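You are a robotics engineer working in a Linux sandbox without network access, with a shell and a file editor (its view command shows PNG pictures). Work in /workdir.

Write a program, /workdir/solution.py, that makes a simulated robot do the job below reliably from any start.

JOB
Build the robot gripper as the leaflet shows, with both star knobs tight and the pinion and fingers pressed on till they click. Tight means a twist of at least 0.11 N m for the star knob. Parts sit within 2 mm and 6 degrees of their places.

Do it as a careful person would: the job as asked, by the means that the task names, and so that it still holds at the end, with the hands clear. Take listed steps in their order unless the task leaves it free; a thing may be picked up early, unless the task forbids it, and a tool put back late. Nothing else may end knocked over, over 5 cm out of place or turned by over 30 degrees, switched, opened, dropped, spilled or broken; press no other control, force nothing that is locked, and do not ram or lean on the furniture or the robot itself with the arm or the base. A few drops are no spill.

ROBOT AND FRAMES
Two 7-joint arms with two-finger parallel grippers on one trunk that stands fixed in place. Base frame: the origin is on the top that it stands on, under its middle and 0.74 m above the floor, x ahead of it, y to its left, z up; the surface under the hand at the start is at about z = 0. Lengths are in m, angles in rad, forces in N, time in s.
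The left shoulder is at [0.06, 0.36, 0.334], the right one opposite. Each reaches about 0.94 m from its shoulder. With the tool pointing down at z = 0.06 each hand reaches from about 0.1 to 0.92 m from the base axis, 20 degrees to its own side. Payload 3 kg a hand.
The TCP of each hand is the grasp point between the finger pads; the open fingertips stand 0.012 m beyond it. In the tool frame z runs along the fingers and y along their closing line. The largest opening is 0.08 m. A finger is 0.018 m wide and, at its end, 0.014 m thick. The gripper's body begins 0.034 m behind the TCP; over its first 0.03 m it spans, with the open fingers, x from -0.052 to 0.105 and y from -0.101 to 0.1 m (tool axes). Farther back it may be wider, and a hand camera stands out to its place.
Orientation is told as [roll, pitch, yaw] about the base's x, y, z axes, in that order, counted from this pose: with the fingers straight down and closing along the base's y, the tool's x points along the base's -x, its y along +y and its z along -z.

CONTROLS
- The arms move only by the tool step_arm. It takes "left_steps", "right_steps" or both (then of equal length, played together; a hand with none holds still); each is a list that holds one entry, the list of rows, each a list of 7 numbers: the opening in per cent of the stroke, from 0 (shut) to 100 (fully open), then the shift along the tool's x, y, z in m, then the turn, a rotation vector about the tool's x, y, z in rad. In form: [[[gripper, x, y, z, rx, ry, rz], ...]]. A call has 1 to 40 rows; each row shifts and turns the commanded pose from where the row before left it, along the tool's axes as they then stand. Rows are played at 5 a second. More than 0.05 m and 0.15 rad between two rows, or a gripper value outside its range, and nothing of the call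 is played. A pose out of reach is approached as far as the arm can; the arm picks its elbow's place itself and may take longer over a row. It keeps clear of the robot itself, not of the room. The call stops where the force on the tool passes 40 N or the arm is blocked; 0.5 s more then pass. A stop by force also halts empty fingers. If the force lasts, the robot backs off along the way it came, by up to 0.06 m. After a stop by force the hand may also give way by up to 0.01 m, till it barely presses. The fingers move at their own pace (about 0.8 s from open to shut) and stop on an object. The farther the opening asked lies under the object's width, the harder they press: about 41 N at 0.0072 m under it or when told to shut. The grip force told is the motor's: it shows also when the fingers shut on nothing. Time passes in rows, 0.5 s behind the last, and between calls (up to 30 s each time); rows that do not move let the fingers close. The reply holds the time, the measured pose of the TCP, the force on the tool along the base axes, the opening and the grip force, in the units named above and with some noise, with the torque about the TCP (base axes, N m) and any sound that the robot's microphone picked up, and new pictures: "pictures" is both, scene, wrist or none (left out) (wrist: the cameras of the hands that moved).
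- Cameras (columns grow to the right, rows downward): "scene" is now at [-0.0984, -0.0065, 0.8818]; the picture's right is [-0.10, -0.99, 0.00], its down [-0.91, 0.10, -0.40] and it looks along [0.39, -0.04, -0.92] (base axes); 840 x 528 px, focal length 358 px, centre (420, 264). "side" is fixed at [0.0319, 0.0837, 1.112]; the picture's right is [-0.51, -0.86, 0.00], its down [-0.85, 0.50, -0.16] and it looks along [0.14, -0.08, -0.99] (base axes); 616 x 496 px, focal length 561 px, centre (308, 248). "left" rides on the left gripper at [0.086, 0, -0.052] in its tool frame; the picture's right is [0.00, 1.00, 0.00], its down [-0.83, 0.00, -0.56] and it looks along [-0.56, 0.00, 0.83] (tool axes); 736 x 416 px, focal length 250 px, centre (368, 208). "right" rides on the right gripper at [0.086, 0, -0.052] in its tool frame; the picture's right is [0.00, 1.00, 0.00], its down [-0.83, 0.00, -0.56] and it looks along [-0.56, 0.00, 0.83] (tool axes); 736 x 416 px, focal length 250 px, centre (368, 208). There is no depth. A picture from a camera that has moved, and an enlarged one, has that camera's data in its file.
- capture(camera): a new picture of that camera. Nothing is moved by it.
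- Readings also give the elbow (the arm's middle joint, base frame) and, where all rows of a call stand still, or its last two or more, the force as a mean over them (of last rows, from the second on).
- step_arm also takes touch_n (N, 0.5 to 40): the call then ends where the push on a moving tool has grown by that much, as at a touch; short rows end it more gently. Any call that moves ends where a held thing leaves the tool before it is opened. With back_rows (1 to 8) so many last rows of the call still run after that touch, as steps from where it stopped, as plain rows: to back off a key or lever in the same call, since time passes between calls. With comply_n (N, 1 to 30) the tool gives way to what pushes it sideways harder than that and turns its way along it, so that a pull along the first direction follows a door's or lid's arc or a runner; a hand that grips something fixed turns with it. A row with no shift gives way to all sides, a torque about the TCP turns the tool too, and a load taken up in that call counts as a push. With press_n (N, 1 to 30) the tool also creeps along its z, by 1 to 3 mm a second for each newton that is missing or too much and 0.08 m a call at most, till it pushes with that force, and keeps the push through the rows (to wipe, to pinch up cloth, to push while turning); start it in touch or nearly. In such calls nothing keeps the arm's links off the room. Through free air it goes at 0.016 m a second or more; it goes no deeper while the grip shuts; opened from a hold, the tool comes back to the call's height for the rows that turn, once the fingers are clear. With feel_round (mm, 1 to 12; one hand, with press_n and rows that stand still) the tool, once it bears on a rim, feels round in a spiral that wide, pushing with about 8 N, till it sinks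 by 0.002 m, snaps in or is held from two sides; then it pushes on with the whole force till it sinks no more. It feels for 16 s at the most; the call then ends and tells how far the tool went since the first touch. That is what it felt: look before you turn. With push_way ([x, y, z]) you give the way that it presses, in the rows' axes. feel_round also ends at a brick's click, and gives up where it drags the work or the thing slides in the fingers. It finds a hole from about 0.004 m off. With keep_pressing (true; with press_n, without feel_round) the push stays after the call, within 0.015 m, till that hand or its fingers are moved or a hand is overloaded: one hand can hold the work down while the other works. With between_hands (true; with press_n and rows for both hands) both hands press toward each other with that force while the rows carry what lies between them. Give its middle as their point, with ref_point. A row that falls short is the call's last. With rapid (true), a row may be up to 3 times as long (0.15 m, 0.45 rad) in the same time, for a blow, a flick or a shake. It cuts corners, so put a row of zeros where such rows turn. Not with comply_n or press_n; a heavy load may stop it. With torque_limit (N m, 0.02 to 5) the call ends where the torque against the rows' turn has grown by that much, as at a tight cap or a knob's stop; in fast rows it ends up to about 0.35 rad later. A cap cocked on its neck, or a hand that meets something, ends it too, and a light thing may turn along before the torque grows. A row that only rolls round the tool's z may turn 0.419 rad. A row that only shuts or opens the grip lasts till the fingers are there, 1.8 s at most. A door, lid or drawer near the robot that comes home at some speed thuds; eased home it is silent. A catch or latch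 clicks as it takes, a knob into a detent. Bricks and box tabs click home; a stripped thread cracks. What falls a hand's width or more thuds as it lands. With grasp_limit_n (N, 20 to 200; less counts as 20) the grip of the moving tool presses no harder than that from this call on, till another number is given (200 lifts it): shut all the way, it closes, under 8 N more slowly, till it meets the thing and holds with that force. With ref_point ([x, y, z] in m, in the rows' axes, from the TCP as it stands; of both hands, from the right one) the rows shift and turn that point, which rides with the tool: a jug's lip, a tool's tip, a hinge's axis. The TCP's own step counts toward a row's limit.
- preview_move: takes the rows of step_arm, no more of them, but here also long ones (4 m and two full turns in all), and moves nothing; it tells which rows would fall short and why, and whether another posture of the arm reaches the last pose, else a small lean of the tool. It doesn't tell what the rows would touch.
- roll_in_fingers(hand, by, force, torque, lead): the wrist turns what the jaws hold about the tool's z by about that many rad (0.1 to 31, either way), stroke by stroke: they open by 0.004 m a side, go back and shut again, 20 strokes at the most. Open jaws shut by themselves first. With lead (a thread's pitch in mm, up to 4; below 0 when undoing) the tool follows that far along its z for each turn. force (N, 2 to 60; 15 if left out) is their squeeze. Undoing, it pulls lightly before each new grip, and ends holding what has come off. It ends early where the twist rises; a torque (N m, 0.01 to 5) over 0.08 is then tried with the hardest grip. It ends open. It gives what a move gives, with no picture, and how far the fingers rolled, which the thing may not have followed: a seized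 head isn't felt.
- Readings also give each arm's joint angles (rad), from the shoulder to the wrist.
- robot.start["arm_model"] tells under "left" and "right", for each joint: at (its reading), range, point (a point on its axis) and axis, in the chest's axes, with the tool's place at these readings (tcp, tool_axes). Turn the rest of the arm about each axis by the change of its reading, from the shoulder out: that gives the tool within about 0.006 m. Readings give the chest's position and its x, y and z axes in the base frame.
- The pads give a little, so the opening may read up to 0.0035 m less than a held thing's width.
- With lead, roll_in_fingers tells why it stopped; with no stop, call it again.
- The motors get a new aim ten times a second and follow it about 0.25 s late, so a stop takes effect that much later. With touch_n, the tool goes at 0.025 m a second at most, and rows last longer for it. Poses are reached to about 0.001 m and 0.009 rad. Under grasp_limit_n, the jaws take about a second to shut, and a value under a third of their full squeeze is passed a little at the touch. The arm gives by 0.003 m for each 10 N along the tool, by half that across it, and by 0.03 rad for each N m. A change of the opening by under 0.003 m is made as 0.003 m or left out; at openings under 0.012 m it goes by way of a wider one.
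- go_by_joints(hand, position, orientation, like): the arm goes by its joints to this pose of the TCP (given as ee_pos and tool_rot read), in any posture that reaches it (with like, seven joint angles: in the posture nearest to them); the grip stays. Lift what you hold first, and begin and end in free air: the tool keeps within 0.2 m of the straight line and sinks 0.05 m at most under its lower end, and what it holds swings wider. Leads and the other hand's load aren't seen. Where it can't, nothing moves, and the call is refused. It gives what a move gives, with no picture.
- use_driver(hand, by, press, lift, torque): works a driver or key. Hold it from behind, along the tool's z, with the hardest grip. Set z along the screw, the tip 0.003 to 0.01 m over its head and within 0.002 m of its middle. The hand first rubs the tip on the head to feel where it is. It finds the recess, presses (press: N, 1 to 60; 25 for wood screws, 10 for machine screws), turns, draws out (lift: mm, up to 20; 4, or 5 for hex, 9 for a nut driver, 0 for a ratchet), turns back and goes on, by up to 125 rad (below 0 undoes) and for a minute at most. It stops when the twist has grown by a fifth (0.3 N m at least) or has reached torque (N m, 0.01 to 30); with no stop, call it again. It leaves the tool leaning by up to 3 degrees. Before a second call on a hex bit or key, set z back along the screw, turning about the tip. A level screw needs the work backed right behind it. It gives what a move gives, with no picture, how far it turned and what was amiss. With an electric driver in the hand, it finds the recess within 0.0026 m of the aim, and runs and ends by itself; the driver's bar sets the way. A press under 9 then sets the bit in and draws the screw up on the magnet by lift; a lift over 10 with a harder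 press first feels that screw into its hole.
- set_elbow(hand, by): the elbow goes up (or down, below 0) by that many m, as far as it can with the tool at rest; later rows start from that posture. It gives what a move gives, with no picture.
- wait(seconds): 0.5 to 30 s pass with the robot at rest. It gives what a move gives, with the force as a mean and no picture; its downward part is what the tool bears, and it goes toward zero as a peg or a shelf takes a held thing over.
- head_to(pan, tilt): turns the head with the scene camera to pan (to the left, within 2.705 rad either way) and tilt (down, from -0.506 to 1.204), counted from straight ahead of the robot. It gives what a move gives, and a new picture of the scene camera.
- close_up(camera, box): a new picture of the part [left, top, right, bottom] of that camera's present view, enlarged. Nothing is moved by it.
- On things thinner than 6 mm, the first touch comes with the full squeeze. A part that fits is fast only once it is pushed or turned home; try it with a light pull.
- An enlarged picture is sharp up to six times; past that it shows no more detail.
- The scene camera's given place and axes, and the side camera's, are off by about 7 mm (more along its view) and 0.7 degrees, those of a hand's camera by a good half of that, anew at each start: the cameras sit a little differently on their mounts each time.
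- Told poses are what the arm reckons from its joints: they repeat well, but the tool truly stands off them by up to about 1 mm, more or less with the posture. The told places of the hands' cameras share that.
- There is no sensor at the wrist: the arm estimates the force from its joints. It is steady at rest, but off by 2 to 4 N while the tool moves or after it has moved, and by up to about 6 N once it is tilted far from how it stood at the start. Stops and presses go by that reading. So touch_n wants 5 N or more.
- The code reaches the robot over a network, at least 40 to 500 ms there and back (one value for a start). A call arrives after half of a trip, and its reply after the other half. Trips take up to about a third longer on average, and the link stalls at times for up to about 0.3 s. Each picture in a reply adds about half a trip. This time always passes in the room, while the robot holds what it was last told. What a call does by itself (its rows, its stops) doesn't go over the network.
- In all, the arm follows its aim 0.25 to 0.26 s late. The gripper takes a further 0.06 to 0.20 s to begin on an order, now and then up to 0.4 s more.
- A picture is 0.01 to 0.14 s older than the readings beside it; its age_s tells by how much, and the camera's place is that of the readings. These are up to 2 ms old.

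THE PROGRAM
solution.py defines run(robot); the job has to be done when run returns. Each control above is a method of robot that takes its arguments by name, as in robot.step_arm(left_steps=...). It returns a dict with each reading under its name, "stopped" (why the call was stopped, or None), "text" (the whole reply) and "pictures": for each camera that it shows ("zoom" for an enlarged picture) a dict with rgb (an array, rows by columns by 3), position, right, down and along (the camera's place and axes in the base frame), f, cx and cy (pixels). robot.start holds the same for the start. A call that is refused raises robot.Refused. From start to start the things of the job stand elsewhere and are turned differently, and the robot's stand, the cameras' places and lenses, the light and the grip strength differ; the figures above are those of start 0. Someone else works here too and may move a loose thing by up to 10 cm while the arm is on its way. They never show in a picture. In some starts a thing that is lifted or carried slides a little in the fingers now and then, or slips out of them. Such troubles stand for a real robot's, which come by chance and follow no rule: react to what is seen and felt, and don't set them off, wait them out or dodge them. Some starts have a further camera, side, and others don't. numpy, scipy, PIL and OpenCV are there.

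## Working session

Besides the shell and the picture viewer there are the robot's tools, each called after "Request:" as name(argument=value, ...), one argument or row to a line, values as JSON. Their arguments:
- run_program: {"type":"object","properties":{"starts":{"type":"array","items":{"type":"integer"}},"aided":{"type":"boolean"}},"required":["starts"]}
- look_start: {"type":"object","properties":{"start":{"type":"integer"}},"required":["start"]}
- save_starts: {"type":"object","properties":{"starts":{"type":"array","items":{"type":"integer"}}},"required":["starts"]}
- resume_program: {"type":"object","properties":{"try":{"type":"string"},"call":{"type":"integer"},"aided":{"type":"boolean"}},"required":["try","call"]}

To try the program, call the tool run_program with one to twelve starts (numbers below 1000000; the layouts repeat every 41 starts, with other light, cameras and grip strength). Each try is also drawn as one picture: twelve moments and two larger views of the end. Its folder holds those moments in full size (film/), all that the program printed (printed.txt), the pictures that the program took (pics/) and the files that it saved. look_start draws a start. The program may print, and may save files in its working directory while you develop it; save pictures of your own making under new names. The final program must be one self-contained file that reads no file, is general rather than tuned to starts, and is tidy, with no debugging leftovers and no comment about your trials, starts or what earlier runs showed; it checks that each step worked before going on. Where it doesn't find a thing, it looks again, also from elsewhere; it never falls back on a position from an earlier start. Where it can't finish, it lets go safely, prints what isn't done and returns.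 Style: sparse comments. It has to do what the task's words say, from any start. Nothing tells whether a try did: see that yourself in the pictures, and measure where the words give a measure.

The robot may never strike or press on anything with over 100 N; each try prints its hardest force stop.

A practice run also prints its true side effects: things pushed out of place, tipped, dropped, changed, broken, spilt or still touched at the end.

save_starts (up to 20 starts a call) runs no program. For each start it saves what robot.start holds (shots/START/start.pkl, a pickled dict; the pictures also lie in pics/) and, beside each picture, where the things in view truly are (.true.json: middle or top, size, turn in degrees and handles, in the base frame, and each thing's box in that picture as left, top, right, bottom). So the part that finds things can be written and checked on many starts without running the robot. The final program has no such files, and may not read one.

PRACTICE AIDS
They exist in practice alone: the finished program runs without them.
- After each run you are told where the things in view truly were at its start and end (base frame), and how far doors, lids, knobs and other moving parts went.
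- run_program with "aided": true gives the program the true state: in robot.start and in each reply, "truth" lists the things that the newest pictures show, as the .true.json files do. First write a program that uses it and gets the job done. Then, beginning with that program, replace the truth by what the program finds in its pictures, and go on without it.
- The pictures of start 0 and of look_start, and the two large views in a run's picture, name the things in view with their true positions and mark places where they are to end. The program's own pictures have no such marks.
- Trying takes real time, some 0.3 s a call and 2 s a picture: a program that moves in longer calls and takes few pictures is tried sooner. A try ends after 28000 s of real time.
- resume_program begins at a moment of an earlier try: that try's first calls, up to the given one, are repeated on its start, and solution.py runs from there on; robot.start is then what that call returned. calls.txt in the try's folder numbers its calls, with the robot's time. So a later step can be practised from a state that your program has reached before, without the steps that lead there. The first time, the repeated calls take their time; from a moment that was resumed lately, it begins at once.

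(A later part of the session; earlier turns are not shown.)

```bash
cd /workdir && cat src/75_plan.py src/80_build.py src/90_run.py
```

```text
# ---------------------------------------------------------------- the leaflet's steps and the ways to do them

def from_above(x, y, z, width, yaws=(0,)):
    return [Grip(at(x, y, z, yaw) @ pose(R=DOWN), width * MM) for yaw in yaws]


# Each part's seat in the body's frame, and the step whose part carries it.
Step = namedtuple("Step", "kind seat parent", defaults=(0,))
STEPS = [Step("body", at()), Step("servo", at(-10, 0, 4)), Step("pinion", at(0, 0, 38)),
         Step("rack", at(0, -19, 30)), Step("rack", at(0, 19, 30, PI)),
         Step("spacer", at(64, 0, 30)), Step("spacer", at(-64, 0, 30)), Step("cover", at(0, 0, 48)),
         Step("knob", at(64, 0, 53)), Step("knob", at(-64, 0, 53)),
         Step("finger", at(30, 0, 54, PI), 3), Step("finger", at(-30, 0, 54), 4),
         Step("tip", at(30, 0, 86, PI), 10), Step("tip", at(-30, 0, 86), 11)]
KNOBS = [n for n, step in enumerate(STEPS) if step.kind == "knob"]

# Heights over the seat in mm: where the part meets the work, how far the hand lowers it, and below which it is in.
Fit = namedtuple("Fit", "grips meets lowest inside touch")
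FITS = {"servo": Fit(from_above(0, 0, 38, 20, (0, PI)), 27, 8.5, 11, 12),
        "pinion": Fit(from_above(0, 0, 13, 26.2, [PI / 16]), 8, -1, 4.5, 8),
        "rack": Fit(from_above(30, 0, 32.5, 7, (0, PI)), 16, -0.5, 2.5, 12),
        "spacer": Fit(from_above(0, 0, 20, 12), 30, 0.5, 3, 12),
        "cover": Fit(from_above(0, 0, 10, 56), 18, 0, 2.5, 12),
        "knob": Fit(from_above(0, 0, 17, 18.4), 7, 2, 6.5, 5),
        "finger": Fit(from_above(0, 0, 28.6, 14, (0, PI)), 12, -1, 8, 10),
        "tip": Fit(from_above(0, 0, 22, 20.6) + from_above(0, 0, 22, 14.7, [PI / 2]), 24, -1, 19, 12)}

# Where the shut fingertips press a part home.
THUMBS = {"servo": from_above(-8, 0, 45.4, 0, (0, PI)), "pinion": from_above(0, 0, 20.3, 0),
          "finger": from_above(0, 20, 28.3, 0, (PI / 2, -PI / 2)), "tip": from_above(0, 0, 40.3, 0, (0, PI / 2))}

# How one hand holds the cover while the other rolls the knob at its +x end to and fro.
HOLDS = [at(-66, 0, 50) @ pose(R=turn((0, -math.radians(tilt), 0)) @ rz(side) @ DOWN)
         for side, tilts in ((PI, (55, 65, 75)), (0, (25, 35, 45))) for tilt in tilts]
HOLD_LANE = 0.05
AWKWARD = 2.8
STROKE = PI / 2
ROLLS = np.linspace(0, STROKE, 4)

Way = namedtuple("Way", "cost arm grip seat q")
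Team = namedtuple("Team", "cost arm start q hold holder_q")


class Planner(Handler):
    def used_by(self, n):
        """The things that are off the table by step n."""
        return [t for t in self.things if t.kind in {s.kind for s in STEPS[:n]} - {STEPS[n].kind}]

    def way_in(self, n, T, arm, grip):
        """The best way for a hand with that grip down to a seat of a body at T, or None."""
        kind, spins, found = STEPS[n].kind, SPINS.get(STEPS[n].kind, 1), []
        space = self.space(arm, grip.width + 8 * MM, self.used_by(n))
        for spin in range(0, spins, math.ceil(spins / 8)):
            seat = STEPS[n].seat @ at(yaw=2 * PI * spin / spins)
            lane = space.lane(T @ seat @ grip.T, UP * (FITS[kind].meets + 50) * MM)
            stroke = FULL_STROKE
            if lane and kind == "knob":
                stroke = space.free_roll(nearest(arm.hand, T @ seat @ grip.T, lane[1])[0])
            if lane and stroke > 2:
                found.append(Way(lane[0] + 0.4 * (FULL_STROKE - stroke) + self.effort(arm, lane[1]), arm, grip, seat, lane[1]))
        return min(found, key=lambda way: way.cost, default=None)

    def ways_in(self, n, T, grips):
        return [way for way in (self.way_in(n, T, arm, grip) for arm in self.arms for grip in grips) if way]

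    def team(self, n, T):
        """The best way for one hand to roll a knob of a body at T while the other holds the far end, or None."""
        end, skip, options, teams = at(yaw=PI * (STEPS[n].seat[0, 3] < 0)), self.used_by(n), [], []
        for arm in (arm for arm in self.arms if (T @ end)[1, 0] * np.sign(FOOT[arm.hand][1]) > 0.2):
            space = self.space(arm, 0.03, skip)
            for start in (end @ at(64, 0, 71, yaw) @ pose(R=DOWN) for yaw in np.arange(12) * PI / 6):
                path = [lifted(T @ start, RISE)] + [T @ start @ at(yaw=a) for a in ROLLS]
                stance = space.tool_room(path).min() > 6 * MM and space.stance(path)
                options += [(*stance, arm, start, path)] if stance else []
        for cost, q, arm, start, path in sorted(options, key=lambda o: o[0]):
            if any(team.cost < cost + 0.5 for team in teams):
                break
            Q = [p for S, a in zip(path, (0, *ROLLS)) for p in nearest(arm.hand, S, q + a * np.eye(7)[6])]
            beside = [balls.reshape(-1, 4) for balls in arm_balls(arm.hand, np.array(Q), hand_balls(0.03))]
            space = self.space(self.other(arm), 0.075, skip, beside)
            lanes = [(space.lane(T @ end @ H, -HOLD_LANE * (T @ end @ H)[:3, 2]), end @ H) for H in HOLDS]
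            teams += [Team(cost + lane[0], arm, start, q, hold, lane[1]) for lane, hold in lanes if lane]
        return min((team for team in teams if team.cost < AWKWARD + 0.5), key=lambda team: team.cost, default=None)

    def site_cost(self, T):
        """How awkward the worst of the remaining steps is with the body at T; None if one can't be done."""
        worst = 0.0
        for n in range(len(self.body.members), len(STEPS)):
            costs = [way.cost for way in self.ways_in(n, T, FITS[STEPS[n].kind].grips)]
            if not costs or T[2, 2] < 0.98:
                return None
            worst = max(worst, min(costs))
        for n in KNOBS[max(len(self.body.members) - 1 - KNOBS[0], 0):]:
            team = self.team(n, T)
            if not team and len(self.body.members) > KNOBS[0]:
                return None
            worst = max(worst, team.cost if team else 2 * AWKWARD)
        return worst

    def good_site(self, T):
        cost = self.site_cost(T)
        return cost + 5 * max(cost - 2, 0) if cost is not None and cost < AWKWARD else None

    def move_body(self):
        if len(self.body.members) > 10 or not self.shift(self.body, self.site_cost):
            raise Trouble("there is no way to bring the body to a better place")

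    def prospect(self, thing, choices, T):
        """The cost of going on with a thing once it lies at T, or None."""
        if T[2, 2] < 0.98:
            choices = [(2, arm, grip) for grip in regrips(thing.kind, T) if grip.rest[2, 2] > T[2, 2] + 0.3
                       for arm in self.arms]
        return min((pick.cost for pick in self.picks(thing, T, choices, 2)), default=None)

    def draw_out(self, thing, prospect, skip):
        """Draws a thing out of a corner, or at least toward the open, and tells whether it found a way to try."""
        def leeway(T):
            ball = np.array([[*put(T, thing.shape.middle)[:2], 0.05, 0.0]])
            return min(self.space(arm, 0.0, skip).gap(ball) for arm in self.arms)

        def opener(T):
            return -leeway(T) if leeway(T) > leeway(thing.T) + 0.025 else None

        return leeway(thing.T) < 0.11 and (self.drag(thing, prospect) or self.drag(thing, opener))

    def make_room(self, thing, prospect):
        """Looks closer at a thing that no hand gets to, draws it out of its corner, or moves a neighbour away."""
        for arm in self.hover(thing.middle, 0.12, 1) if thing.source else ():
            self.calibrate(arm) if not arm.calibrated else self.identify(arm, thing)
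            self.glance(arm)
            return
        if self.draw_out(thing, prospect, self.things):
            return
        gaps = {t: clearance(t.boxes(), thing.middle) for t in self.things if t is not thing}
        to_body = gaps.pop(self.body)
        for other in sorted((t for t in gaps if gaps[t] < min(0.13, to_body + 0.06)), key=gaps.get):
            if self.shift(other, lambda T: 0.0 if clearance(other.boxes(T), thing.middle) > 0.14 else None):
                return
        if self.draw_out(thing, prospect, [thing]):
            return
        if to_body > 0.13:
            raise self.forget(thing, f"no hand gets to the {thing.kind}")
        self.move_body()

    def fetch(self, n):
        """Takes a part for step n in a grip that suits its seat, and gives the arm that has it."""
        kind = STEPS[n].kind
        for _ in range(10):
            choices = [way[:3] for way in self.ways_in(n, self.body.T, FITS[kind].grips)]
            things = self.loose(kind)
            things = [t for t in things if t.T[2, 3] > 0.025] or [t for t in things if t.merit > 0.45] or things
            picks = [pick for t in things if t.upright for pick in self.picks(t, t.T, choices)]
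            if not choices:
                self.move_body()
            elif not things:
                self.seek(kind)
            elif picks:
                pick = min(picks, key=lambda p: p.cost)
                if self.take(pick):
                    return pick.arm
            elif not any(self.shift(t, partial(self.prospect, t, choices)) for t in things):
                thing = max(things, key=lambda t: t.source is not None)
                self.make_room(thing, partial(self.prospect, thing, choices))
        raise Trouble(f"no way was found to take a {kind}")


# ---------------------------------------------------------------- building

PECKS = [(0, 0), (1.2, 0), (-1.2, 0), (0, 1.2), (0, -1.2), (2.4, 0), (-2.4, 0)]
SPIRAL = [(r * math.cos(k * PI / 3), r * math.sin(k * PI / 3)) for k, r in enumerate([0, 0, *np.linspace(0.7, 1.5, 14), 0, 0])]
CLICKING = ("pinion", "finger")
PUSH_FITS = CLICKING + ("tip",)
LOOSE = ("rack", "spacer", "cover")
PITCH = 0.8


class Builder(Planner):
    def __init__(self, robot):
        super().__init__(robot)
        self.clicks, self.slides = 0, 0

    def find_body(self, near=None):
        if not self.loose("body"):
            self.search("body", near)
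        found = max(self.loose("body"), key=lambda t: t.merit)
        self.body = self.body or found
        self.body.T, self.body.source = found.T, found.source
        self.things = [t for t in self.things if t is not found] + [self.body]

    def prepare(self):
        """Finds the kit, and sees to it that the body stands where both hands can work on it."""
        if not self.body:
            self.survey()
            self.find_body()
        self.calibrate(min(self.arms, key=lambda arm: (not arm.calibrated, dist(FOOT[arm.hand], self.body.middle))))
        for _ in range(3):
            cost = self.site_cost(self.body.T)
            note("site", self.body.middle, round(heading(self.body.T), 2), cost)  #DEV
            if cost is None:
                self.move_body()
            elif cost < AWKWARD or not self.shift(self.body, self.good_site):
                break
        for arm in self.arms:
            arm.calibrated &= not arm.doubtful
            self.calibrate(arm)

    def see_body(self, arm):
        """Measures the body anew, and gives the picture; it has to be about where the hand was sent for."""
        before = self.body.T
        view = self.identify(arm, self.body)
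        moved = offset(before, self.body.T)
        if dist(moved[:3]) > 0.02 or dist(moved[3:]) > 0.3:
            raise Trouble("the body has moved")
        return view

    def measure(self, view, n, ranges):
        """Where a picture shows the part of step n, in the body's frame, and how well."""
        body, screens = self.body, view.screens
        kind, seat = body.members[n]
        view.screens = screens + [(SHAPES[k], body.T @ S) for m, (k, S) in enumerate(body.members) if m != n]
        T, quality = locate(view, SHAPES[kind], body.T @ seat, ranges, 2 * np.array(ranges))
        snap("member_" + kind, view, [(SHAPES[kind], T)])  #DEV
        note("  member", kind, round(quality, 2), mm(offset(body.T @ STEPS[n].seat, T)))  #DEV
        view.screens = screens
        return inv(body.T) @ T, quality

    def line_up(self, arm, n):
        """Brings a held part just over its seat, and gives the seat."""
        body, (kind, _, parent) = self.body, STEPS[n]
        way = self.way_in(n, body.T, arm, arm.grip)
        if not way:
            raise Trouble(f"the {arm.hand} hand can't get to the {kind}'s seat")
        self.engage(arm, way.q)
        steep, seat = self.see_body(arm), way.seat
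        if parent:
            S, quality = self.measure(steep, parent, (0.004, 0.002, 0, 0, 0, 0))
            S = S if quality > 0.25 else body.members[parent][1]
            seat = pose((S - STEPS[parent].seat)[:3, 3] * [1, 1, 0]) @ seat
        if arm.settle(lifted(body.T @ seat, (FITS[kind].meets + 5) * MM) @ inv(arm.hold), 0.005, touch_n=12)["stopped"]:
            raise Trouble(f"the {kind} met something over its seat")
        if self.has_slid(arm) and self.slides < 2:
            self.slides += 1
            raise Trouble(f"the {kind} slid in the jaws")
        if kind != "cover":
            low = arm.look(body.points(), 0.0)
            body.T, _ = triangulate(steep, low, body.shape, body.T, body.spin)
            snap("near_" + kind, low, [(body.shape, body.T)])  #DEV
        return seat

    def sink(self, arm, seat):
        """Lowers the held part into its seat; where it catches, circles under a light push, then tries to the side."""
        kind = arm.load.kind
        fit, goal = FITS[kind], self.body.T @ seat @ inv(arm.hold)
        for x, y in PECKS:
            aim = goal @ at(x, y)
            arm.settle(lifted(aim, (fit.meets + 2) * MM))
            arm.glide(lifted(aim, fit.lowest * MM), np.clip(fit.meets / 16, 0.7, 1.5) * MM, touch_n=fit.touch)
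            note("  in", kind, x, y, mm(offset(self.body.T @ seat, arm.T @ arm.hold)), arm.read("contact_force"))  #DEV
            if kind in PUSH_FITS and arm.T[2, 3] - goal[2, 3] > fit.inside * MM:
                arm.play([arm.aim @ at(*p) for p in SPIRAL], press_n=7)
                note("  spiral", kind, mm(offset(self.body.T @ seat, arm.T @ arm.hold)), arm.read("contact_force"))  #DEV
            if arm.T[2, 3] - goal[2, 3] < fit.inside * MM:
                return
        raise Trouble(f"the {kind} doesn't go in")

    def press(self, arm, kind):
        """Presses harder and harder till the part clicks, or once if it isn't one that does."""
        for force in (14, 22, 30) if kind in CLICKING else (16,):
            before = arm.T[2, 3]
            arm.play([arm.aim] * 9, press_n=force)
            note("  press", kind, force, mm(arm.T[2, 3]), arm.read("contact_force"), arm.width)  #DEV
            # A hand that gives way with no click is sliding down the part.
            if self.link.clicks > self.clicks or force > 14 and before - arm.T[2, 3] > 2 * MM:
                break
        arm.ease()

    def wind(self, arm, n):
        """Starts a knob on its thread, bearing lightly on it."""
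        arm.glide(lifted(arm.aim, -1.5 * MM))
        arm.roll(self.space(arm, 0.027, self.used_by(n)).free_roll(arm.q))

    def mount(self, n):
        kind, self.clicks = STEPS[n].kind, self.link.clicks
        arm = self.fetch(n)
        try:
            seat = self.line_up(arm, n)
            self.sink(arm, seat)
        except Lost as lost:
            # A part that slips out right over its seat may have fallen in.
            seat = STEPS[n].seat
            if lost.kind != kind or dist(lost.place[:2], (self.body.T @ seat @ arm.grip.T)[:2, 3]) > 0.006:
                raise
        self.body.set_member(n, kind, lifted(seat, 4.5 * MM * (kind == "knob")))
        held, arm.load, self.slides = arm.load, None, 0
        if held and kind == "knob":
            self.wind(arm, n)
        elif held and kind in PUSH_FITS:
            self.press(arm, kind)
        self.let_go(arm, 8 * MM)
        arm.rise(RISE)

    def painted(self, view, kind, T):
        """Whether a picture has a part's colour where the part would be."""
        return paint(colours(view, self.tone), kind)[silhouette(view, SHAPES[kind], T, view.size[::-1]) > 0].mean() > 0.2

    def inspect(self, n, limit):
        """Tells whether the part of step n lies less than limit over its seat, looking from elsewhere if need be."""
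        body, (kind, seat, _) = self.body, STEPS[n]
        P, seen = put(body.T @ seat, SHAPES[kind].middle), None
        spin = {"spacer": 0, "knob": PI / 6, "pinion": 0.1}.get(kind, 0.03)
        along, aside = (0.006, 0.002) if kind == "rack" else (0.002, max(limit, 0.003))
        near = [arm for arm in self.arms if dist(arm.T[:3, 3], P + UP * RISE) < 0.06]
        for arm in itertools.chain(near, self.hover(P, 0.1, 2)):
            view = self.identify(arm, body)
            S, quality = self.measure(view, n, (along, 0.002, 0.005, 0, 0, spin))
            there = quality > 0.38 if kind in ("spacer", "knob") else quality > 0.25 and self.painted(view, kind, body.T @ S)
            seen = S if there else seen
            if there and S[2, 3] - seat[2, 3] < limit and dist(S[:2, 3], seat[:2, 3]) < aside:
                if kind == "knob":
                    body.set_member(n, kind, pose((*seat[:2, 3], S[2, 3]), S[:3, :3]))
                return True
        if n == len(body.members) - 1 and (seen is None or kind in LOOSE):
            body.drop_member()
            self.things += [] if seen is None else [Thing(kind, body.T @ seen)]
            raise Lost(f"the {kind} isn't in its seat", kind, P * [1, 1, 0] if seen is None else None)
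        return False

    def go_over(self, n, grips):
        """Brings an empty hand over a seat, and gives its way and its picture of the body."""
        ways = self.ways_in(n, self.body.T, grips)
        if not ways:
            self.move_body()
            raise Trouble(f"no hand got to the {STEPS[n].kind}")
        way = min(ways, key=lambda way: way.cost)
        way.arm.jaws(0.027)
        self.engage(way.arm, way.q)
        return way, self.see_body(way.arm)

    def thumb(self, n):
        """Presses a part home with the shut fingertips, and tells whether they went all the way down."""
        kind, height = STEPS[n].kind, 1.0
        (_, arm, grip, seat, _), _ = self.go_over(n, THUMBS[kind])
        arm.shut(0.0)
        goal = self.body.T @ pose(self.body.members[n][1][:3, 3], seat[:3, :3]) @ grip.T
        if not arm.glide(lifted(goal, FITS[kind].inside * MM + 0.004), 0.005, touch_n=12)["stopped"]:
            arm.glide(lifted(goal, -4 * MM), 0.001, touch_n=8)
            self.press(arm, kind)
            if kind in CLICKING and self.link.clicks == self.clicks:
                arm.glide(lifted(arm.T, -0.016), 0.0015, touch_n=39)
            height = arm.T[2, 3] - goal[2, 3]
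            note("  thumb", kind, mm(height))  #DEV
        arm.rise(RISE)
        arm.jaws(0.04)
        return self.link.clicks > self.clicks if kind in CLICKING else height < 1.5 * MM

    def fit(self, n):
        """Does step n, or what is left of it, and checks it."""
        kind = STEPS[n].kind
        if len(self.body.members) == n:
            self.mount(n)
        if kind in CLICKING:
            home = self.inspect(n, 8 * MM) and self.link.clicks > self.clicks
        else:
            home = self.inspect(n, (8 if kind == "knob" else 2.2) * MM)
        if not home and not (kind in THUMBS and self.thumb(n) and self.inspect(n, 8 * MM)):
            raise Trouble(f"the {kind} doesn't go home")

    def twist(self, arm, start, force, torque):
        """Rolls a knob by one stroke from that pose of the hand, and tells whether the twist rose to the torque."""
        if arm.settle(start, 0.028)["stopped"]:
            raise Trouble("the jaws don't get round the knob")
        reply = self.link.call("roll_in_fingers", hand=arm.hand, by=STROKE, force=force, torque=torque, lead=PITCH)
        note("  twist", force, torque, mm(offset(start, arm.T)), np.round(arm.q, 2), [(t["centre"][2], t["yaw"]) for t in _S["truth"] if t["name"] in ("star knob", "gripper body") and t["centre"][2] > 0.02])  #DEV
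        arm.aim = arm.T
        arm.jaws(0.028)
        return "rose to the torque" in reply["text"]

    def screw_down(self, arm, n, start):
        """Runs a knob down, then tells whether the hardest grip feels it tight too, or turns it no further."""
        seat = STEPS[n].seat
        height, headings = self.body.members[n][1][2, 3] - seat[2, 3], []
        for k in range(40):
            if self.twist(arm, lifted(start, max(height - k * PITCH * MM * STROKE / (2 * PI), 0)), 15, 0.14):
                break
        self.body.set_member(n, "knob", seat)
        for _ in range(5):
            if self.twist(arm, start, 60, 0.17):
                return True
            arm.glide(lifted(arm.aim, 0.018))
            view = arm.look(put(self.body.T @ seat, SHAPES["knob"].corners), 0.012)
            S, quality = self.measure(view, n, (0.001, 0.001, 0.003, 0, 0, PI / 6))
            headings.append(heading(S) if quality > 0.25 else math.nan)
            if len(headings) > 1 and abs(wrap(headings[-1] - headings[-2], PI / 3)) < 0.12:
                return True
        return False

    def tighten(self, n):
        """Screws a knob down while the other hand keeps the body from turning."""
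        body, team = self.body, self.team(n, self.body.T)
        if not team:
            self.move_body()
            raise Trouble("the hands didn't get to the knob together")
        arm, holder = team.arm, self.other(team.arm)
        arm.jaws(0.028)
        holder.jaws(0.075)
        self.engage(arm, team.q)
        self.see_body(arm)
        self.travel(holder, team.holder_q)
        if holder.glide(body.T @ team.hold, 0.005, touch_n=12)["stopped"] or not holder.shut(0.056):
            raise Trouble("the other hand doesn't get hold of the cover")
        steep = self.see_body(arm)
        if arm.glide(lifted(body.T @ team.start, 0.018), 0.005, touch_n=12)["stopped"]:
            raise Trouble("something is in the way over the knob")
        body.T, _ = triangulate(steep, arm.look(body.points(), 0.0), body.shape, body.T, body.spin)
        tight = self.screw_down(arm, n, body.T @ team.start)
        arm.rise(RISE)
        holder.jaws(0.075)
        holder.glide(nudge(holder.aim, (0, 0, -HOLD_LANE, 0, 0, 0)))
        if not tight or not self.inspect(n, 2 * MM):
            raise Trouble("the knob doesn't come down tight on the cover")


# ---------------------------------------------------------------- the whole job

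MISHAPS = (Trouble, ValueError, ArithmeticError, IndexError, cv2.error)


class Job(Builder):
    def back_off(self):
        """Opens the jaws that carry nothing, and lifts the hands out of the work."""
        for arm in self.arms:
            arm.aim = arm.T
            if not arm.load and arm.opening == 0:
                arm.jaws(arm.width + 0.008)
            load = filling(arm.load.boxes(arm.hold) if arm.load else [])
            if arm.T[2, 3] < 0.2 and self.space(arm, arm.width, load=load).tool_room(arm.T) < 0.02:
                arm.rise(RISE)

    def recover(self, trouble):
        place = getattr(trouble, "place", None)
        self.back_off()
        if self.body and self.body not in self.things + [arm.load for arm in self.arms]:
            self.find_body(place)
        elif place is not None:
            self.seek(trouble.kind, place)
        elif self.body:
            self.glance(min(self.arms, key=lambda arm: arm.T[2, 3]), clutter=True)
        for arm in self.arms:
            if arm.load:
                self.put_aside(arm)

    def persist(self, step, attempts=14):
        """Tries a step till it works, and gives the last trouble if it never does."""
        trouble = None
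        for arm in self.arms:
            arm.barred = []
        for _ in range(attempts):
            try:
                if trouble:
                    self.recover(trouble)
                step()
                return None
            except MISHAPS as mishap:
                trouble = mishap
                dump(self, "trouble")  #DEV
                say("TROUBLE", repr(mishap), "" if isinstance(mishap, Trouble) else __import__("traceback").format_exc())  #DEV
        return trouble

    def withdraw(self):
        """Leaves both hands empty and away from the work."""
        self.back_off()
        for arm in self.arms:
            if arm.load:
                self.put_aside(arm)
        for arm in sorted(self.arms, key=lambda arm: -arm.T[2, 3]):
            self.park(arm)

    def set_down_here(self):
        for arm in self.arms:
            if arm.load:
                self.lower(arm)

    def tasks(self):
        found = [("finding the kit", self.prepare)]
        for n, step in enumerate(STEPS[1:], 1):
            found.append((f"fitting a {step.kind}", partial(self.fit, n)))
            if step.kind == "knob":
                found.append(("tightening a knob", partial(self.tighten, n)))
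        return found


def run(robot):
    job = Job(robot)
    tasks = job.tasks()
    tasks = resumed(job, tasks)  #DEV
    for k, (name, step) in enumerate(tasks):
        checkpoint(job, name, len(tasks) - k)  #DEV
        trouble = job.persist(step)
        if trouble:
            print(f"Stopped, since {trouble}. Not done: {', '.join(name for name, _ in tasks[k:])}.")
            break
    else:
        print("The gripper is built.")
    if job.persist(job.withdraw, 2):
        job.persist(job.set_down_here, 1)
        print("The arms could not be parked.")
```

```bash
cd /workdir && cat src/65_scout.py; cat build.py; ls dev; ls runs/040_start1006/pics | wc -l;  ls runs/040_start1006/pics | head -20
```

```text
# ---------------------------------------------------------------- looking for things

CELLS = np.array(list(itertools.product(np.arange(-0.04, 0.66, 0.02), np.arange(-0.9, 0.62, 0.02), [0.01])))
NOOKS = [(0.09, 0), (0.1, 0.15), (0.1, -0.15), (0.4, 0.2), (0.4, -0.2), (0.3, -0.6), (0.3, 0.5), (0.1, -0.65)]
SURE = 0.33


def overlap(a, b, margin):
    """Whether the middle of one of two things lies in the other, as seen from above."""
    return any(clearance(s.boxes(), t.boxes()[0][0][:3, 3] * [1, 1, 0] + np.linspace(0, 0.02, 5)[:, None] * UP).min() < margin
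               for s, t in ((a, b), (b, a)))


def one_sidedness(viewpoints):
    return abs(sum(np.exp(1j * yaw) for _, _, yaw in viewpoints))


class Scout(Rig):
    def __init__(self, robot):
        super().__init__(robot)
        self.tone, self.decoys, self.body, self.latest, self.drift = None, [], None, None, np.zeros(3)

    def head_view(self, pan=0.0):
        """A picture of the scene camera, shifted by as much as its earlier ones were off."""
        picture = self.link.call("head_to", pan=pan, tilt=1.2)["pictures"]["scene"]
        self.latest = View(dict(picture, position=picture["position"] + self.drift))
        return self.latest

    def map_wall(self):
        """Measures the table's tint and its far edge, and gives the picture."""
        view = self.head_view()
        self.tone = table_tone(view)
        self.walls = [Clutter(pose((far_edge(view, colours(view, self.tone)) + 0.23, 0, 0)), (0.5, 3, 1.2), view)]
        note("wall", self.walls[0].T[0, 3] - 0.25)  #DEV
        return view

    def survey(self):
        """Clears the view, then finds the kit and all that stands around it."""
        self.things, self.bulky, self.clutter = [], [], [Clutter(at(600), (0.44, 2.4, 0.29))]
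        self.map_wall()
        for arm in self.arms:
            arm.glide(pose((-0.04, 0, max(0.36 - arm.T[2, 3], 0))) @ arm.T)
        for arm in self.arms:
            self.park(arm)
        views, self.clutter = {"scene": self.map_wall(), **{arm.hand: arm.wide() for arm in self.arms}}, []
        masks = {view: colours(view, self.tone) for view in views.values()}
        seen = [(score, thing, view) for view in masks for score, thing in bulky_things(view, masks[view])
                if clearance(self.walls[0].boxes(), thing.T[:3, 3]) > 0.06]
        for score, thing, view in sorted(seen, key=lambda s: -s[0]):
            if all(dist(thing.T[:2, 3], t.T[:2, 3]) > (0.4 if t.kind == thing.kind else 0.15) for t in self.bulky):
                thing.refit(view, masks[view])
                self.bulky.append(thing)
                note("bulky", thing.kind, view.tool is None, round(score, 2), thing.T[:2, 3], round(math.degrees(heading(thing.T))))  #DEV
        cells = CELLS
        for camera, view in views.items():
            cells = self.scan(camera, view, cells, SHAPES)
        for view in masks:
            self.map_clutter(view, masks[view])

    def map_clutter(self, view, masks):
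        known = self.everything()
        for patch, P in islands(view, ~masks["wood"], masks["wood"], 100 * MM ** 2, 0.02, 0.6):
            outline = view.ground(cv2.findNonZero(patch)[:, 0], 0.008)[:, :2]
            middle, size, angle = cv2.minAreaRect(outline.astype(np.float32))
            steep = dist(P[:2], view.eye[:2]) < 1.2 * view.eye[2]
            if steep and max(size) < 0.17 and min(size) > 0.008 and masks["odd"][patch > 0].mean() > 0.3:
                thing = Clutter(pose((*middle, 0), rz(math.radians(angle))), (*size, min(0.8 * min(size), 0.06)), view)
                if not any(overlap(thing, t, 0.005 if t.source is view else 0.02) for t in known):
                    self.clutter.append(thing)

    def scan(self, camera, view, cells, kinds):
        """Looks closely at those cells of the table that a wide picture shows, and gives back the others."""
        masks = colours(view, self.tone)
        px = float(view.scale(view.ground(view.size / 2)))
        table = masks["wood"].astype(np.uint8)
        for patch, _ in islands(view, ~masks["wood"], masks["wood"], 0, 0.02, 0.5):
            table |= cv2.dilate(patch, disc(2))
        self.record(view, view, [k for k in kinds if SHAPES[k].radius * px > 22])
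        uv = view.project(cells)
        facing = unit(view.eye - cells)
        todo = view.shows(uv, 6) & (sample(table, uv) > 0) & (facing[:, 2] > 0.62) & (facing @ view.T[:3, 2] < -0.3)
        done = np.zeros(len(cells), bool)
        size = np.round(view.size * np.clip(0.75 * MM * px, 1 / 6, 0.6)).astype(int)
        corners = np.array(list(itertools.product(*(np.linspace(0, n, 25).astype(int) for n in view.size - size))))
        rim = np.minimum(0.025 * px, size / 8)
        inside = (np.abs(uv - (corners + size / 2)[:, None]) < size / 2 - rim).all(2)
        while (inside @ (todo & ~done).astype(int)).max() > min(25, len(cells) // 20):
            best = (inside @ (todo & ~done).astype(int)).argmax()
            picture = self.link.zoom(camera, corners[best], size)
            picture = dict(picture, position=view.told[:3, 3])
            self.record(View(picture, offset(view.told, view.T), view.tool, view.screens), view, kinds)
            done |= inside[best] & todo
        return cells[~done]

    def record(self, view, source, kinds):
        masks, work = colours(view, self.tone), [t for t in self.things if t is self.body]
        view.screens = view.screens + [(t.shape, t.T) for t in work]
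        for kind in kinds:
            rivals = self.loose(kind)
            shape = self.body.shape if kind == "body" and self.body and len(self.body.members) > 1 else None
            for merit, T in spot(view, masks, kind, shape, kind == "body" and not self.body):
                if kind in ("pinion", "knob") and T[2, 2] < -0.98:
                    T = T @ pose(R=turn((PI, 0, 0)))
                T = grounded(SHAPES[kind], T, RESTS[kind][0][2, 3])
                thing = Thing(kind, T, merit, source)
                twins = [t for t in rivals if dist(t.middle, thing.middle) < 0.02 + thing.shape.radius / 2][:1]
                rivals = [t for t in rivals if t not in twins]
                twins += [t for t in self.things if t.kind != kind and overlap(thing, t, 0.004)]
                refuted = any(k == kind and dist(P, thing.middle) < 0.02 for k, P in self.decoys)
                sight = np.linspace(thing.middle, view.eye, 200)
                refuted |= clearance([FENCE] + [b for t in self.bulky + work for b in t.boxes()], sight).min() == 0
                beaten = any(t.merit + 0.15 * (t.kind == kind and t.source is not source) > thing.merit for t in twins)
                if thing.merit > SURE and not refuted and not beaten:
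                    note("  seen", kind, round(thing.merit, 2), thing.middle, "up", T[2, :3], round(math.degrees(heading(T))))  #DEV
                    self.things = [t for t in self.things if t not in twins] + [thing]
                    self.clutter = [c for c in self.clutter if not (c.source and overlap(c, thing, 0.005))]

    def loose(self, kind):
        return [t for t in self.things if t.kind == kind]

    def hover(self, P, height, count):
        """Yields an arm each time that its camera is over P, seeing it from another side."""
        options = [(c + self.effort(a, q) + 2 * (not a.calibrated), a, q, yaw)
                   for a in self.arms for c, q, yaw in self.viewpoints(a, P, height)]
        for _ in range(count):
            if options:
                _, arm, q, yaw = min(options, key=lambda o: o[0])
                options = [o for o in options if abs(wrap(o[3] - yaw)) > 1.8]
                self.engage(arm, q)
                if not arm.load:
                    arm.jaws(0.08)
                yield arm

    def lookouts(self, near):
        """Yields (camera, wide picture, cells to scan) from one place after another, beginning near that place."""
        def around(P, radius=0.2):
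            return CELLS[np.linalg.norm(CELLS - P, axis=1) < radius]

        for arm in self.hover(near, 0.24, 2) if near is not None else ():
            yield arm.hand, arm.wide(), around(near)
        for arm in self.arms:
            self.park(arm)
        for pan in (0.9, -0.9) if near is None else ():
            yield "scene", self.head_view(pan), around(np.zeros(3))
        yield "scene", self.head_view(), CELLS
        for arm in self.arms:
            yield arm.hand, arm.wide(), CELLS
        for P in [t.middle * [1, 1, 0] for t in [self.body] if t] + [np.array([*p, 0]) for p in NOOKS]:
            for arm in self.hover(P, 0.24, 2):
                yield arm.hand, arm.wide(), around(P, 0.3)

    def search(self, kind, near=None):
        """Looks about for a part of that kind that it didn't know of; only briefly while it knows of another."""
        before = len(self.loose(kind))
        note("search", kind, near)  #DEV
        for k, (camera, view, cells) in enumerate(self.lookouts(near)):
            self.scan(camera, view, cells, [kind])
            if len(self.loose(kind)) > before or before and k > 0:
                return
        self.decoys = []
        raise Trouble(f"no {kind} is to be seen")

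    def forget(self, thing, why):
        """Gives up what is known of a thing; a doubtful one is not believed again at that place."""
        self.things.remove(thing)
        self.decoys += [(thing.kind, thing.middle)] * bool(thing.merit < 0.5)
        return Lost(why, thing.kind, thing.middle * [1, 1, 0] if thing.merit > 0.5 else None)

    def identify(self, arm, thing):
        """Measures a thing from close by, and gives the picture."""
        view = arm.look(thing.points(), 0.016 + thing.source.slack if thing.source else 0.012)
        masks, fits = colours(view, self.tone), []
        if thing is not self.body and self.body in self.things:
            view.screens.append((self.body.shape, self.body.T))
        options = [thing.T]
        if arm.calibrated and thing.kind in ("body", "servo") and (thing.source or len(thing.members) == 1):
            hub = pose(put(thing.T, (0, 0, 0.015)))
            options.append(hub @ at(yaw=PI) @ inv(hub) @ thing.T)
        for T in options:
            T, quality = slide(view, thing.shape, T, 0.012 if thing.source else 0.006, thing.spin)
            fits.append((quality * (1.1 if thing.upright else 1), T))
        if max(f[0] for f in fits) < 0.33 or thing is not self.body:
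            found = spot(view, masks, thing.kind, thing.shape if len(thing.members) > 1 else None,
                         thing is self.body and thing.upright)
            fits += [(merit, T) for merit, T in found if dist(put(T, thing.shape.middle), thing.middle) < 0.16]
        fits = [(merit, T, [t for t in self.loose(thing.kind) if t is not thing and t is not self.body
                            and dist(t.middle, put(T, thing.shape.middle)) < 0.015]) for merit, T in fits]
        merit, T, doubles = max(fits, key=lambda f: f[0] / (1.5 if f[2] else 1))
        snap("see_" + thing.kind, view, [(thing.shape, T)])  #DEV
        note("identify", thing.kind, arm.hand, [round(f[0], 2) for f in fits], mm(put(T, thing.shape.middle) - thing.middle), "up", T[2, :3], "z", mm(T[2, 3]))  #DEV
        if merit < (0.2 if thing is self.body else 0.27):
            raise self.forget(thing, f"the {thing.kind} isn't where it was")
        self.correct(thing.source, (put(T, thing.shape.middle) - thing.middle) * [1, 1, 0])
        self.things = [t for t in self.things if t not in doubles]
        thing.T, thing.merit, thing.source = T, 1.0, None
        self.clutter = [c for c in self.clutter if not (c.source and overlap(c, thing, 0.005))]
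        return view

    def correct(self, source, error):
        """What one picture showed is off by about the same amount all over."""
        if source and dist(error) < source.slack:
            source.slack = 0.012
            self.drift = self.drift + error * (source is self.latest)
            for thing in self.everything():
                if thing.source is source:
                    thing.T = pose(error) @ thing.T

    def glance(self, arm, clutter=False):
        """Measures the leaflet or carton next to a hand anew and, if asked, maps what else lies there."""
        near = [t for t in self.bulky if clearance(t.boxes(), arm.T[:3, 3] - UP * 0.02) < 0.14]
        if arm.calibrated and (near or clutter):
            view = arm.wide()
            masks = colours(view, self.tone)
            for thing in near:
                thing.refit(view, masks)
            if clutter:
                self.map_clutter(view, masks)

    def calibrate(self, arm):
        """Finds how the hand's camera sits, from four views of the body."""
        if arm.calibrated:
            return
        body, views = self.body, []
        arm.jaws(0.08)
        options = (list(itertools.combinations(self.viewpoints(arm, body.middle, height), 4)) for height in (0.11, 0.18))
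        sets = next(filter(None, options), None)
        if not sets or not body.upright:
            raise self.forget(body, f"the {arm.hand} hand can't get over the body")
        best = min(sets, key=lambda s: sum(o[0] for o in s) + 2 * one_sidedness(s))
        note("  views", arm.hand, round(one_sidedness(best), 2))  #DEV
        for _, q, _ in sorted(best, key=lambda o: o[1][6], reverse=bool(arm.q[6] > 0)):
            self.engage(arm, q)
            views.append(arm.look(body.points(), 0.012) if views else self.identify(arm, body))
        result = hand_eye(views, body.shape, lifted(body.T, -body.T[2, 3]))
        if result is None:
            raise self.forget(body, "the views of the body don't agree")
        (arm.mount, body.T), arm.calibrated, arm.doubtful = result, True, one_sidedness(best) > 1.5
        self.identify(arm, body)
"""build.py [final] [extra files]: concatenates src into solution.py"""
import glob, sys
final = 'final' in sys.argv
text = ''.join(open(f).read() for f in sorted(glob.glob('/workdir/src/[0-9]*.py')))
if final:
    text = ''.join(l for l in text.splitlines(True) if '#DEV' not in l)
else:
    text += open('/workdir/dev/hooks.py').read()
    for f in sys.argv[1:]:
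        text += '\n\n' + open(f).read()
compile(text, 'solution.py', 'exec')
open('/workdir/solution.py', 'w').write(text)
print(len(text.splitlines()), 'lines')
allmock.sh
base.py
body.pkl
body2.pkl
diag.py
ed.py
hooks.py
lg.sh
lib.py
m33.py
m33b.py
mc.py
mock.py
pmodels.py
probe_data.pkl
resume.py
sites
slips.py
st.py
state66.pkl
t1.py
t10.py
t11.py
t12.py
t13.py
t14.py
t15.py
t16.py
t17.py
t18.py
t19.py
t2.py
t20.py
t21.py
t22.py
t23.py
t24.py
t25.py
t26.py
t3.py
t30.py
t31.py
t32.py
t33.py
t34.py
t35.py
t36.py
t37.py
t38.py
t39.py
t4.py
t40.py
t41.py
t42.py
t43.py
t44.py
t45.py
t46.py
t47.py
t48.py
t49.py
t5.py
t50.py
t51.py
t52.py
t53.py
t54.py
t6.py
t60.py
t7.py
t8.py
t9.py
tr.py
tri.py
util.py
x0.py
x1.py
x10.py
x11.py
x12.py
x2.py
x3.py
x4.py
x4s.py
x5.py
x6.py
x7.py
x8.py
x9.py
xdrop.py
xres.py
308
000_left.json
000_left.png
000_right.json
000_right.png
000_scene.json
000_scene.png
000_side.json
000_side.png
001_scene.json
001_scene.png
007_scene.json
007_scene.png
008_left.json
008_left.png
009_right.json
009_right.png
010_zoom.json
010_zoom.png
011_zoom.json
011_zoom.png
```

```bash
cd /workdir && python build.py && sed -n 1,200p dev/hooks.py
```

```text
2584 lines


import os, pickle, time as _time, json as _json
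np.set_printoptions(precision=3, suppress=True, linewidth=200)
_LOG = open("log.txt", "w") if not os.path.exists("/workdir/dev/OFFLINE_" + str(os.getpid())) else None
_S = {"calls": 0, "t": 0.0, "pic": 0, "cap": 1300, "truth": []}


def note(*a):
    line = " ".join(str(x) for x in a)
    if _LOG:
        _LOG.write(f"[{_S['calls']} t{_S['t']:.0f}] {line}\n"); _LOG.flush()


def say(*a):
    note(*a); print(f"[{_S['calls']}]", *a)


def trace(control, arguments, reply):
    _S["calls"] += 1
    if _S["calls"] > _S["cap"]: raise SystemError("too many calls")
    _S["t"] = reply.get("time", _S["t"])
    if reply.get("truth"): _S["truth"] = reply["truth"]
    if control not in ("close_up", "capture"):
        extra = [l for l in reply["text"].splitlines() if not l.startswith(("left_", "right_", "time", "chest", "head pan", "left joints", "right joints"))]
        extra = " | ".join(extra)
        if extra.strip(): note("      >", control, {k: v for k, v in arguments.items() if not k.endswith("steps") and k not in ("like", "position", "orientation")}, extra[:500])


def snap(name, view, items):
    im = view.rgb[..., ::-1].copy()
    for k, (shape, T) in enumerate(items):
        idx, uv, n, w = view.edges(shape, T, margin=0)
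        for p in uv[::2]:
            cv2.circle(im, (int(round(p[0] * 16)), int(round(p[1] * 16))), 12, [(0, 255, 0), (255, 0, 255), (255, 255, 0), (0, 255, 255)][k % 4], -1, cv2.LINE_AA, 4)
    if view.tool is not None: im = im[::-1, ::-1]
    cv2.imwrite(f"s{_S['calls']:04d}_{name}.jpg", im, [cv2.IMWRITE_JPEG_QUALITY, 90])
    pickle.dump(dict(told=view.told, T=view.T, f=view.f, c=view.c, tool=view.tool, poses=[T for _, T in items]), open(f"s{_S['calls']:04d}_{name}.pkl", "wb"))
VERBOSE = False


def mm(x): return np.round(np.asarray(x) * 1000, 1)


def dump(job, name, left=None):
    state = dict(truth=_S["truth"], left=left, tone=job.tone, decoys=job.decoys, clicks=job.link.clicks - job.clicks,
                 things=[(t.kind, t.T, t.merit, t.source is not None, t.members, t is job.body) for t in job.things],
                 bulky=[(t.kind, t.T) for t in job.bulky], walls=[(t.T, t.size) for t in job.walls], clutter=[(t.T, t.size) for t in job.clutter],
                 arms=[dict(mount=a.mount, calibrated=a.calibrated, opening=a.opening, gaps=a.gaps[-30:], aim=a.aim) for a in job.arms],
                 q=[a.q for a in job.arms], loads=[a.load and (a.load.kind, a.hold, tuple(a.grip)) for a in job.arms],
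                 now={k: v for k, v in job.link.now.items() if k not in ("pictures", "truth")})
    pickle.dump(state, open(f"c{_S['calls']:04d}_{name.split()[-1]}.state", "wb"))


def restore(job, state):
    class Source: slack = 0.012
    job.tone, job.decoys, job.things = state["tone"], state["decoys"], []
    for kind, T, merit, source, members, is_body in state["things"]:
        t = Thing(kind, T, merit, Source() if source else None); t.members = members; t.set_member(0, *members[0])
        job.things.append(t)
        if is_body: job.body = t
    job.bulky = [Bulky(k, (*T[:2, 3], heading(T))) for k, T in state["bulky"]]
    job.clutter = [Clutter(T, size) for T, size in state["clutter"]]
    job.walls = [Clutter(T, size) for T, size in state.get('walls', [(pose((0.985, 0, 0)), (0.5, 3, 1.2))])]
    for a, d in zip(job.arms, state["arms"]): vars(a).update(d)


STATE = None
def resumed(job, tasks):
    if not STATE: return tasks
    restore(job, STATE)
    return tasks[-STATE["left"]:]
def checkpoint(job, name, left): note("##", name); dump(job, name, left)
_whole = run
def run(robot):
    try: _whole(robot)
    except SystemError as e: say("CUT OFF", e)
def tell(r):
    return " | ".join(l for l in r["text"].splitlines() if not l.startswith(("left_", "right_", "time", "chest", "head pan", "left joints", "right joints")))[:600]


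def keep_sight(job, kind, view, quality, found):
    note("  sight", kind, round(quality, 2), [len(uv) for _, uv in found])
    im = view.rgb[..., ::-1].copy()
    for _, uv in found: im[uv[:, 1], uv[:, 0]] = (255, 0, 255)
    cv2.imwrite(f"s{_S['calls']:04d}_fallen_{kind}.jpg", im[::-1, ::-1])
    pickle.dump(dict(rgb=view.rgb, told=view.told, T=view.T, f=view.f, c=view.c, tool=view.tool, truth=_S["truth"], tone=job.tone, kind=kind,
                     things=[(t.kind, t.T, t.members) for t in job.things]), open(f"s{_S['calls']:04d}_fallen.pkl", "wb"))


_said = []
def say(*a):
    note(*a)
    line = " ".join(str(x) for x in a).replace("TROUBLE ", "").replace("Trouble", "").strip()
    if _said.count(line) < 2: print(f"[{_S['calls']}]", line)
    _said.append(line)
```

Request:
run_program(
  starts=[1006,1007],
  aided=true,
)

```text
start 1006: the program ran to its end; ended at 1659 s after 638 calls; force stops 1, the hardest at 40 N; side effects: none; picture: runs/041_start1006/film.png
truly, at the start (base frame, m): gripper body middle [0.143, -0.067, 0.03], turned -169.0 degrees; servo middle [0.028, -0.176, 0.021], turned 135.0 degrees; slotted cover middle [0.382, -0.297, 0.015], turned -90.0 degrees; toothed rack middle [0.215, 0.076, 0.018], turned 64.0 degrees; spacer middle [0.252, -0.124, 0.009], turned 67.0 degrees; finger tip middle [0.309, -0.226, 0.014], turned -9.0 degrees; toothed rack middle [0.383, -0.024, 0.018], turned -48.0 degrees; spacer middle [0.143, 0.136, 0.009], turned 61.0 degrees; finger tip middle [0.354, -0.191, 0.014], turned 170.0 degrees; pinion middle [0.318, 0.201, 0.004], turned 97.0 degrees; star knob middle [0.226, -0.347, 0.007], turned 176.0 degrees; gripper finger middle [0.284, 0.011, 0.007], turned -140.0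 degrees; star knob middle [0.106, -0.154, 0.007], turned 53.0 degrees; gripper finger middle [0.322, -0.115, 0.007], turned 58.0 degrees; leaflet middle [0.575, -0.033, 0.133], turned -90.0 degrees; carton of orange filament middle [0.41, -0.576, 0.105], turned -85.0 degrees
truly, at the end (base frame, m): gripper body middle [0.406, 0.201, 0.03], turned -94.0 degrees; servo middle [0.406, 0.211, 0.025], turned -94.0 degrees; slotted cover middle [0.406, 0.201, 0.05], turned -94.0 degrees; toothed rack middle [0.389, 0.203, 0.048], turned -94.0 degrees; spacer middle [0.411, 0.265, 0.039], turned 134.0 degrees; finger tip middle [0.407, 0.232, 0.1], turned 86.0 degrees; toothed rack middle [0.423, 0.201, 0.048], turned 86.0 degrees; spacer middle [0.401, 0.138, 0.039], turned 50.0 degrees; finger tip middle [0.406, 0.171, 0.1], turned -94.0 degrees; pinion middle [0.406, 0.201, 0.044], turned 86.0 degrees; star knob middle [0.41, 0.265, 0.059], turned -146.0 degrees; gripper finger middle [0.416, 0.231, 0.082], turned 86.0 degrees; star knob middle [0.401, 0.137, 0.059], turned -48.0 degrees; gripper finger middle [0.396, 0.172, 0.082], turned -94.0 degrees; carton of orange filament middle [0.41, -0.576, 0.105], turned -85.0 degrees; carton of grey filament middle [0.41, -0.57, 0.035], turned -92.0 degrees
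[91] ('the servo slid in the jaws')
[215] ('the spacer slid in the jaws')
[233] ('the spacer slid in the jaws')
[273] ('the cover slid in the jaws')
[410] ('the knob slid in the jaws')
The gripper is built.

start 1007: the program ran to its end; ended at 1754 s after 681 calls; force stops 0; side effects: none; picture: runs/041_start1007/film.png
truly, at the start (base frame, m): gripper body middle [0.313, -0.098, 0.03], turned -10.0 degrees; servo middle [0.264, 0.061, 0.021], turned -43.0 degrees; slotted cover middle [0.425, -0.235, 0.015], turned -90.0 degrees; toothed rack middle [0.104, 0.187, 0.018], turned 100.0 degrees; spacer middle [0.384, -0.024, 0.009], turned -8.0 degrees; finger tip middle [0.456, -0.128, 0.014], turned 141.0 degrees; toothed rack middle [0.186, 0.003, 0.018], turned -38.0 degrees; spacer middle [0.469, 0.072, 0.009], turned -174.0 degrees; finger tip middle [0.334, -0.285, 0.014], turned -72.0 degrees; pinion middle [0.452, 0.13, 0.004], turned 113.0 degrees; star knob middle [0.053, -0.193, 0.007], turned -94.0 degrees; gripper finger middle [0.259, -0.264, 0.007], turned -120.0 degrees; star knob middle [0.348, 0.012, 0.007], turned 96.0 degrees; gripper finger middle [0.275, -0.358, 0.007], turned -148.0 degrees; leaflet middle [0.62, -0.052, 0.133], turned -90.0 degrees; carton of orange filament middle [0.46, -0.526, 0.105], turned -85.0 degrees
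truly, at the end (base frame, m): gripper body middle [0.376, 0.14, 0.03], turned -87.0 degrees; servo middle [0.376, 0.149, 0.025], turned -87.0 degrees; slotted cover middle [0.376, 0.14, 0.05], turned -87.0 degrees; toothed rack middle [0.393, 0.14, 0.048], turned 93.0 degrees; spacer middle [0.38, 0.076, 0.039], turned -20.0 degrees; finger tip middle [0.374, 0.169, 0.1], turned 94.0 degrees; toothed rack middle [0.359, 0.138, 0.048], turned -87.0 degrees; spacer middle [0.372, 0.204, 0.039], turned -153.0 degrees; finger tip middle [0.379, 0.109, 0.1], turned -87.0 degrees; pinion middle [0.376, 0.14, 0.044], turned 139.0 degrees; star knob middle [0.372, 0.204, 0.059], turned -57.0 degrees; gripper finger middle [0.37, 0.108, 0.082], turned -87.0 degrees; star knob middle [0.38, 0.076, 0.059], turned -21.0 degrees; gripper finger middle [0.383, 0.17, 0.082], turned 93.0 degrees; carton of orange filament middle [0.47, -0.519, 0.105], turned -90.0 degrees; gearbox cover middle [0.4, 0.575, 0.012], turned -85.0 degrees
[60] Lost("the servo isn't where it was")
[217] Lost("the body isn't where it was")
[263] ("the cover doesn't go in")
[295] ("the cover doesn't go in")
The gripper is built.
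```

```bash
cd /workdir; cp old/final_040.py solution.py; grep -n -i "stop\|REFUSED\|TROUBLE\|split\|by rows" runs/041_start1006/log.txt | grep -v "touch\|ended" | cut -c1-260 | head -40
```

```text
143:[91 t287] TROUBLE Trouble('the servo slid in the jaws') 
201:[138 t362]       > step_arm {} stops so far: 1, the hardest at 40 N | stopped in row 1 (right hand): the force on the tool passed its limit at 40 N (the readings are from after the stop); the commanded pose is now the measured one
203:[139 t363]       > step_arm {} stops so far: 1, the hardest at 40 N
205:[140 t365]       > step_arm {} stops so far: 1, the hardest at 40 N
210:[142 t367]       > step_arm {} stops so far: 1, the hardest at 40 N
212:[143 t373]       > go_by_joints {'hand': 'right'} stops so far: 1, the hardest at 40 N
218:[147 t379]       > step_arm {} stops so far: 1, the hardest at 40 N
221:[149 t380]       > step_arm {} stops so far: 1, the hardest at 40 N
223:[150 t384]       > go_by_joints {'hand': 'right'} stops so far: 1, the hardest at 40 N
230:[155 t390]       > step_arm {} stops so far: 1, the hardest at 40 N
235:[157 t396]       > step_arm {} stops so far: 1, the hardest at 40 N
237:[158 t397]       > step_arm {} stops so far: 1, the hardest at 40 N
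242:[160 t399]       > step_arm {} stops so far: 1, the hardest at 40 N
244:[161 t402]       > go_by_joints {'hand': 'right'} stops so far: 1, the hardest at 40 N
251:[166 t409]       > step_arm {} stops so far: 1, the hardest at 40 N
254:[168 t410]       > step_arm {} stops so far: 1, the hardest at 40 N
256:[169 t414]       > go_by_joints {'hand': 'right'} stops so far: 1, the hardest at 40 N
263:[174 t420]       > step_arm {} stops so far: 1, the hardest at 40 N
268:[176 t426]       > step_arm {} stops so far: 1, the hardest at 40 N
273:[178 t432]       > step_arm {} stops so far: 1, the hardest at 40 N
275:[179 t433]       > step_arm {} stops so far: 1, the hardest at 40 N
280:[181 t437]       > step_arm {} stops so far: 1, the hardest at 40 N
282:[182 t439]       > go_by_joints {'hand': 'right'} stops so far: 1, the hardest at 40 N
288:[186 t445]       > step_arm {} stops so far: 1, the hardest at 40 N
291:[188 t446]       > step_arm {} stops so far: 1, the hardest at 40 N
293:[189 t449]       > go_by_joints {'hand': 'right'} stops so far: 1, the hardest at 40 N
300:[194 t456]       > step_arm {} stops so far: 1, the hardest at 40 N
305:[196 t462]       > step_arm {} stops so far: 1, the hardest at 40 N
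307:[197 t464]       > step_arm {} stops so far: 1, the hardest at 40 N
312:[199 t467]       > step_arm {} stops so far: 1, the hardest at 40 N
314:[200 t470]       > go_by_joints {'hand': 'right'} stops so far: 1, the hardest at 40 N
316:[201 t472]       > go_by_joints {'hand': 'right'} stops so far: 1, the hardest at 40 N
318:[202 t474]       > go_by_joints {'hand': 'right'} stops so far: 1, the hardest at 40 N
320:[203 t476]       > go_by_joints {'hand': 'left'} stops so far: 1, the hardest at 40 N
322:[204 t477]       > go_by_joints {'hand': 'left'} stops so far: 1, the hardest at 40 N
324:[205 t479]       > go_by_joints {'hand': 'left'} stops so far: 1, the hardest at 40 N
330:[209 t485]       > step_arm {} stops so far: 1, the hardest at 40 N
333:[211 t486]       > step_arm {} stops so far: 1, the hardest at 40 N
335:[212 t488]       > go_by_joints {'hand': 'left'} stops so far: 1, the hardest at 40 N
341:[215 t492] TROUBLE Trouble('the spacer slid in the jaws') 
```

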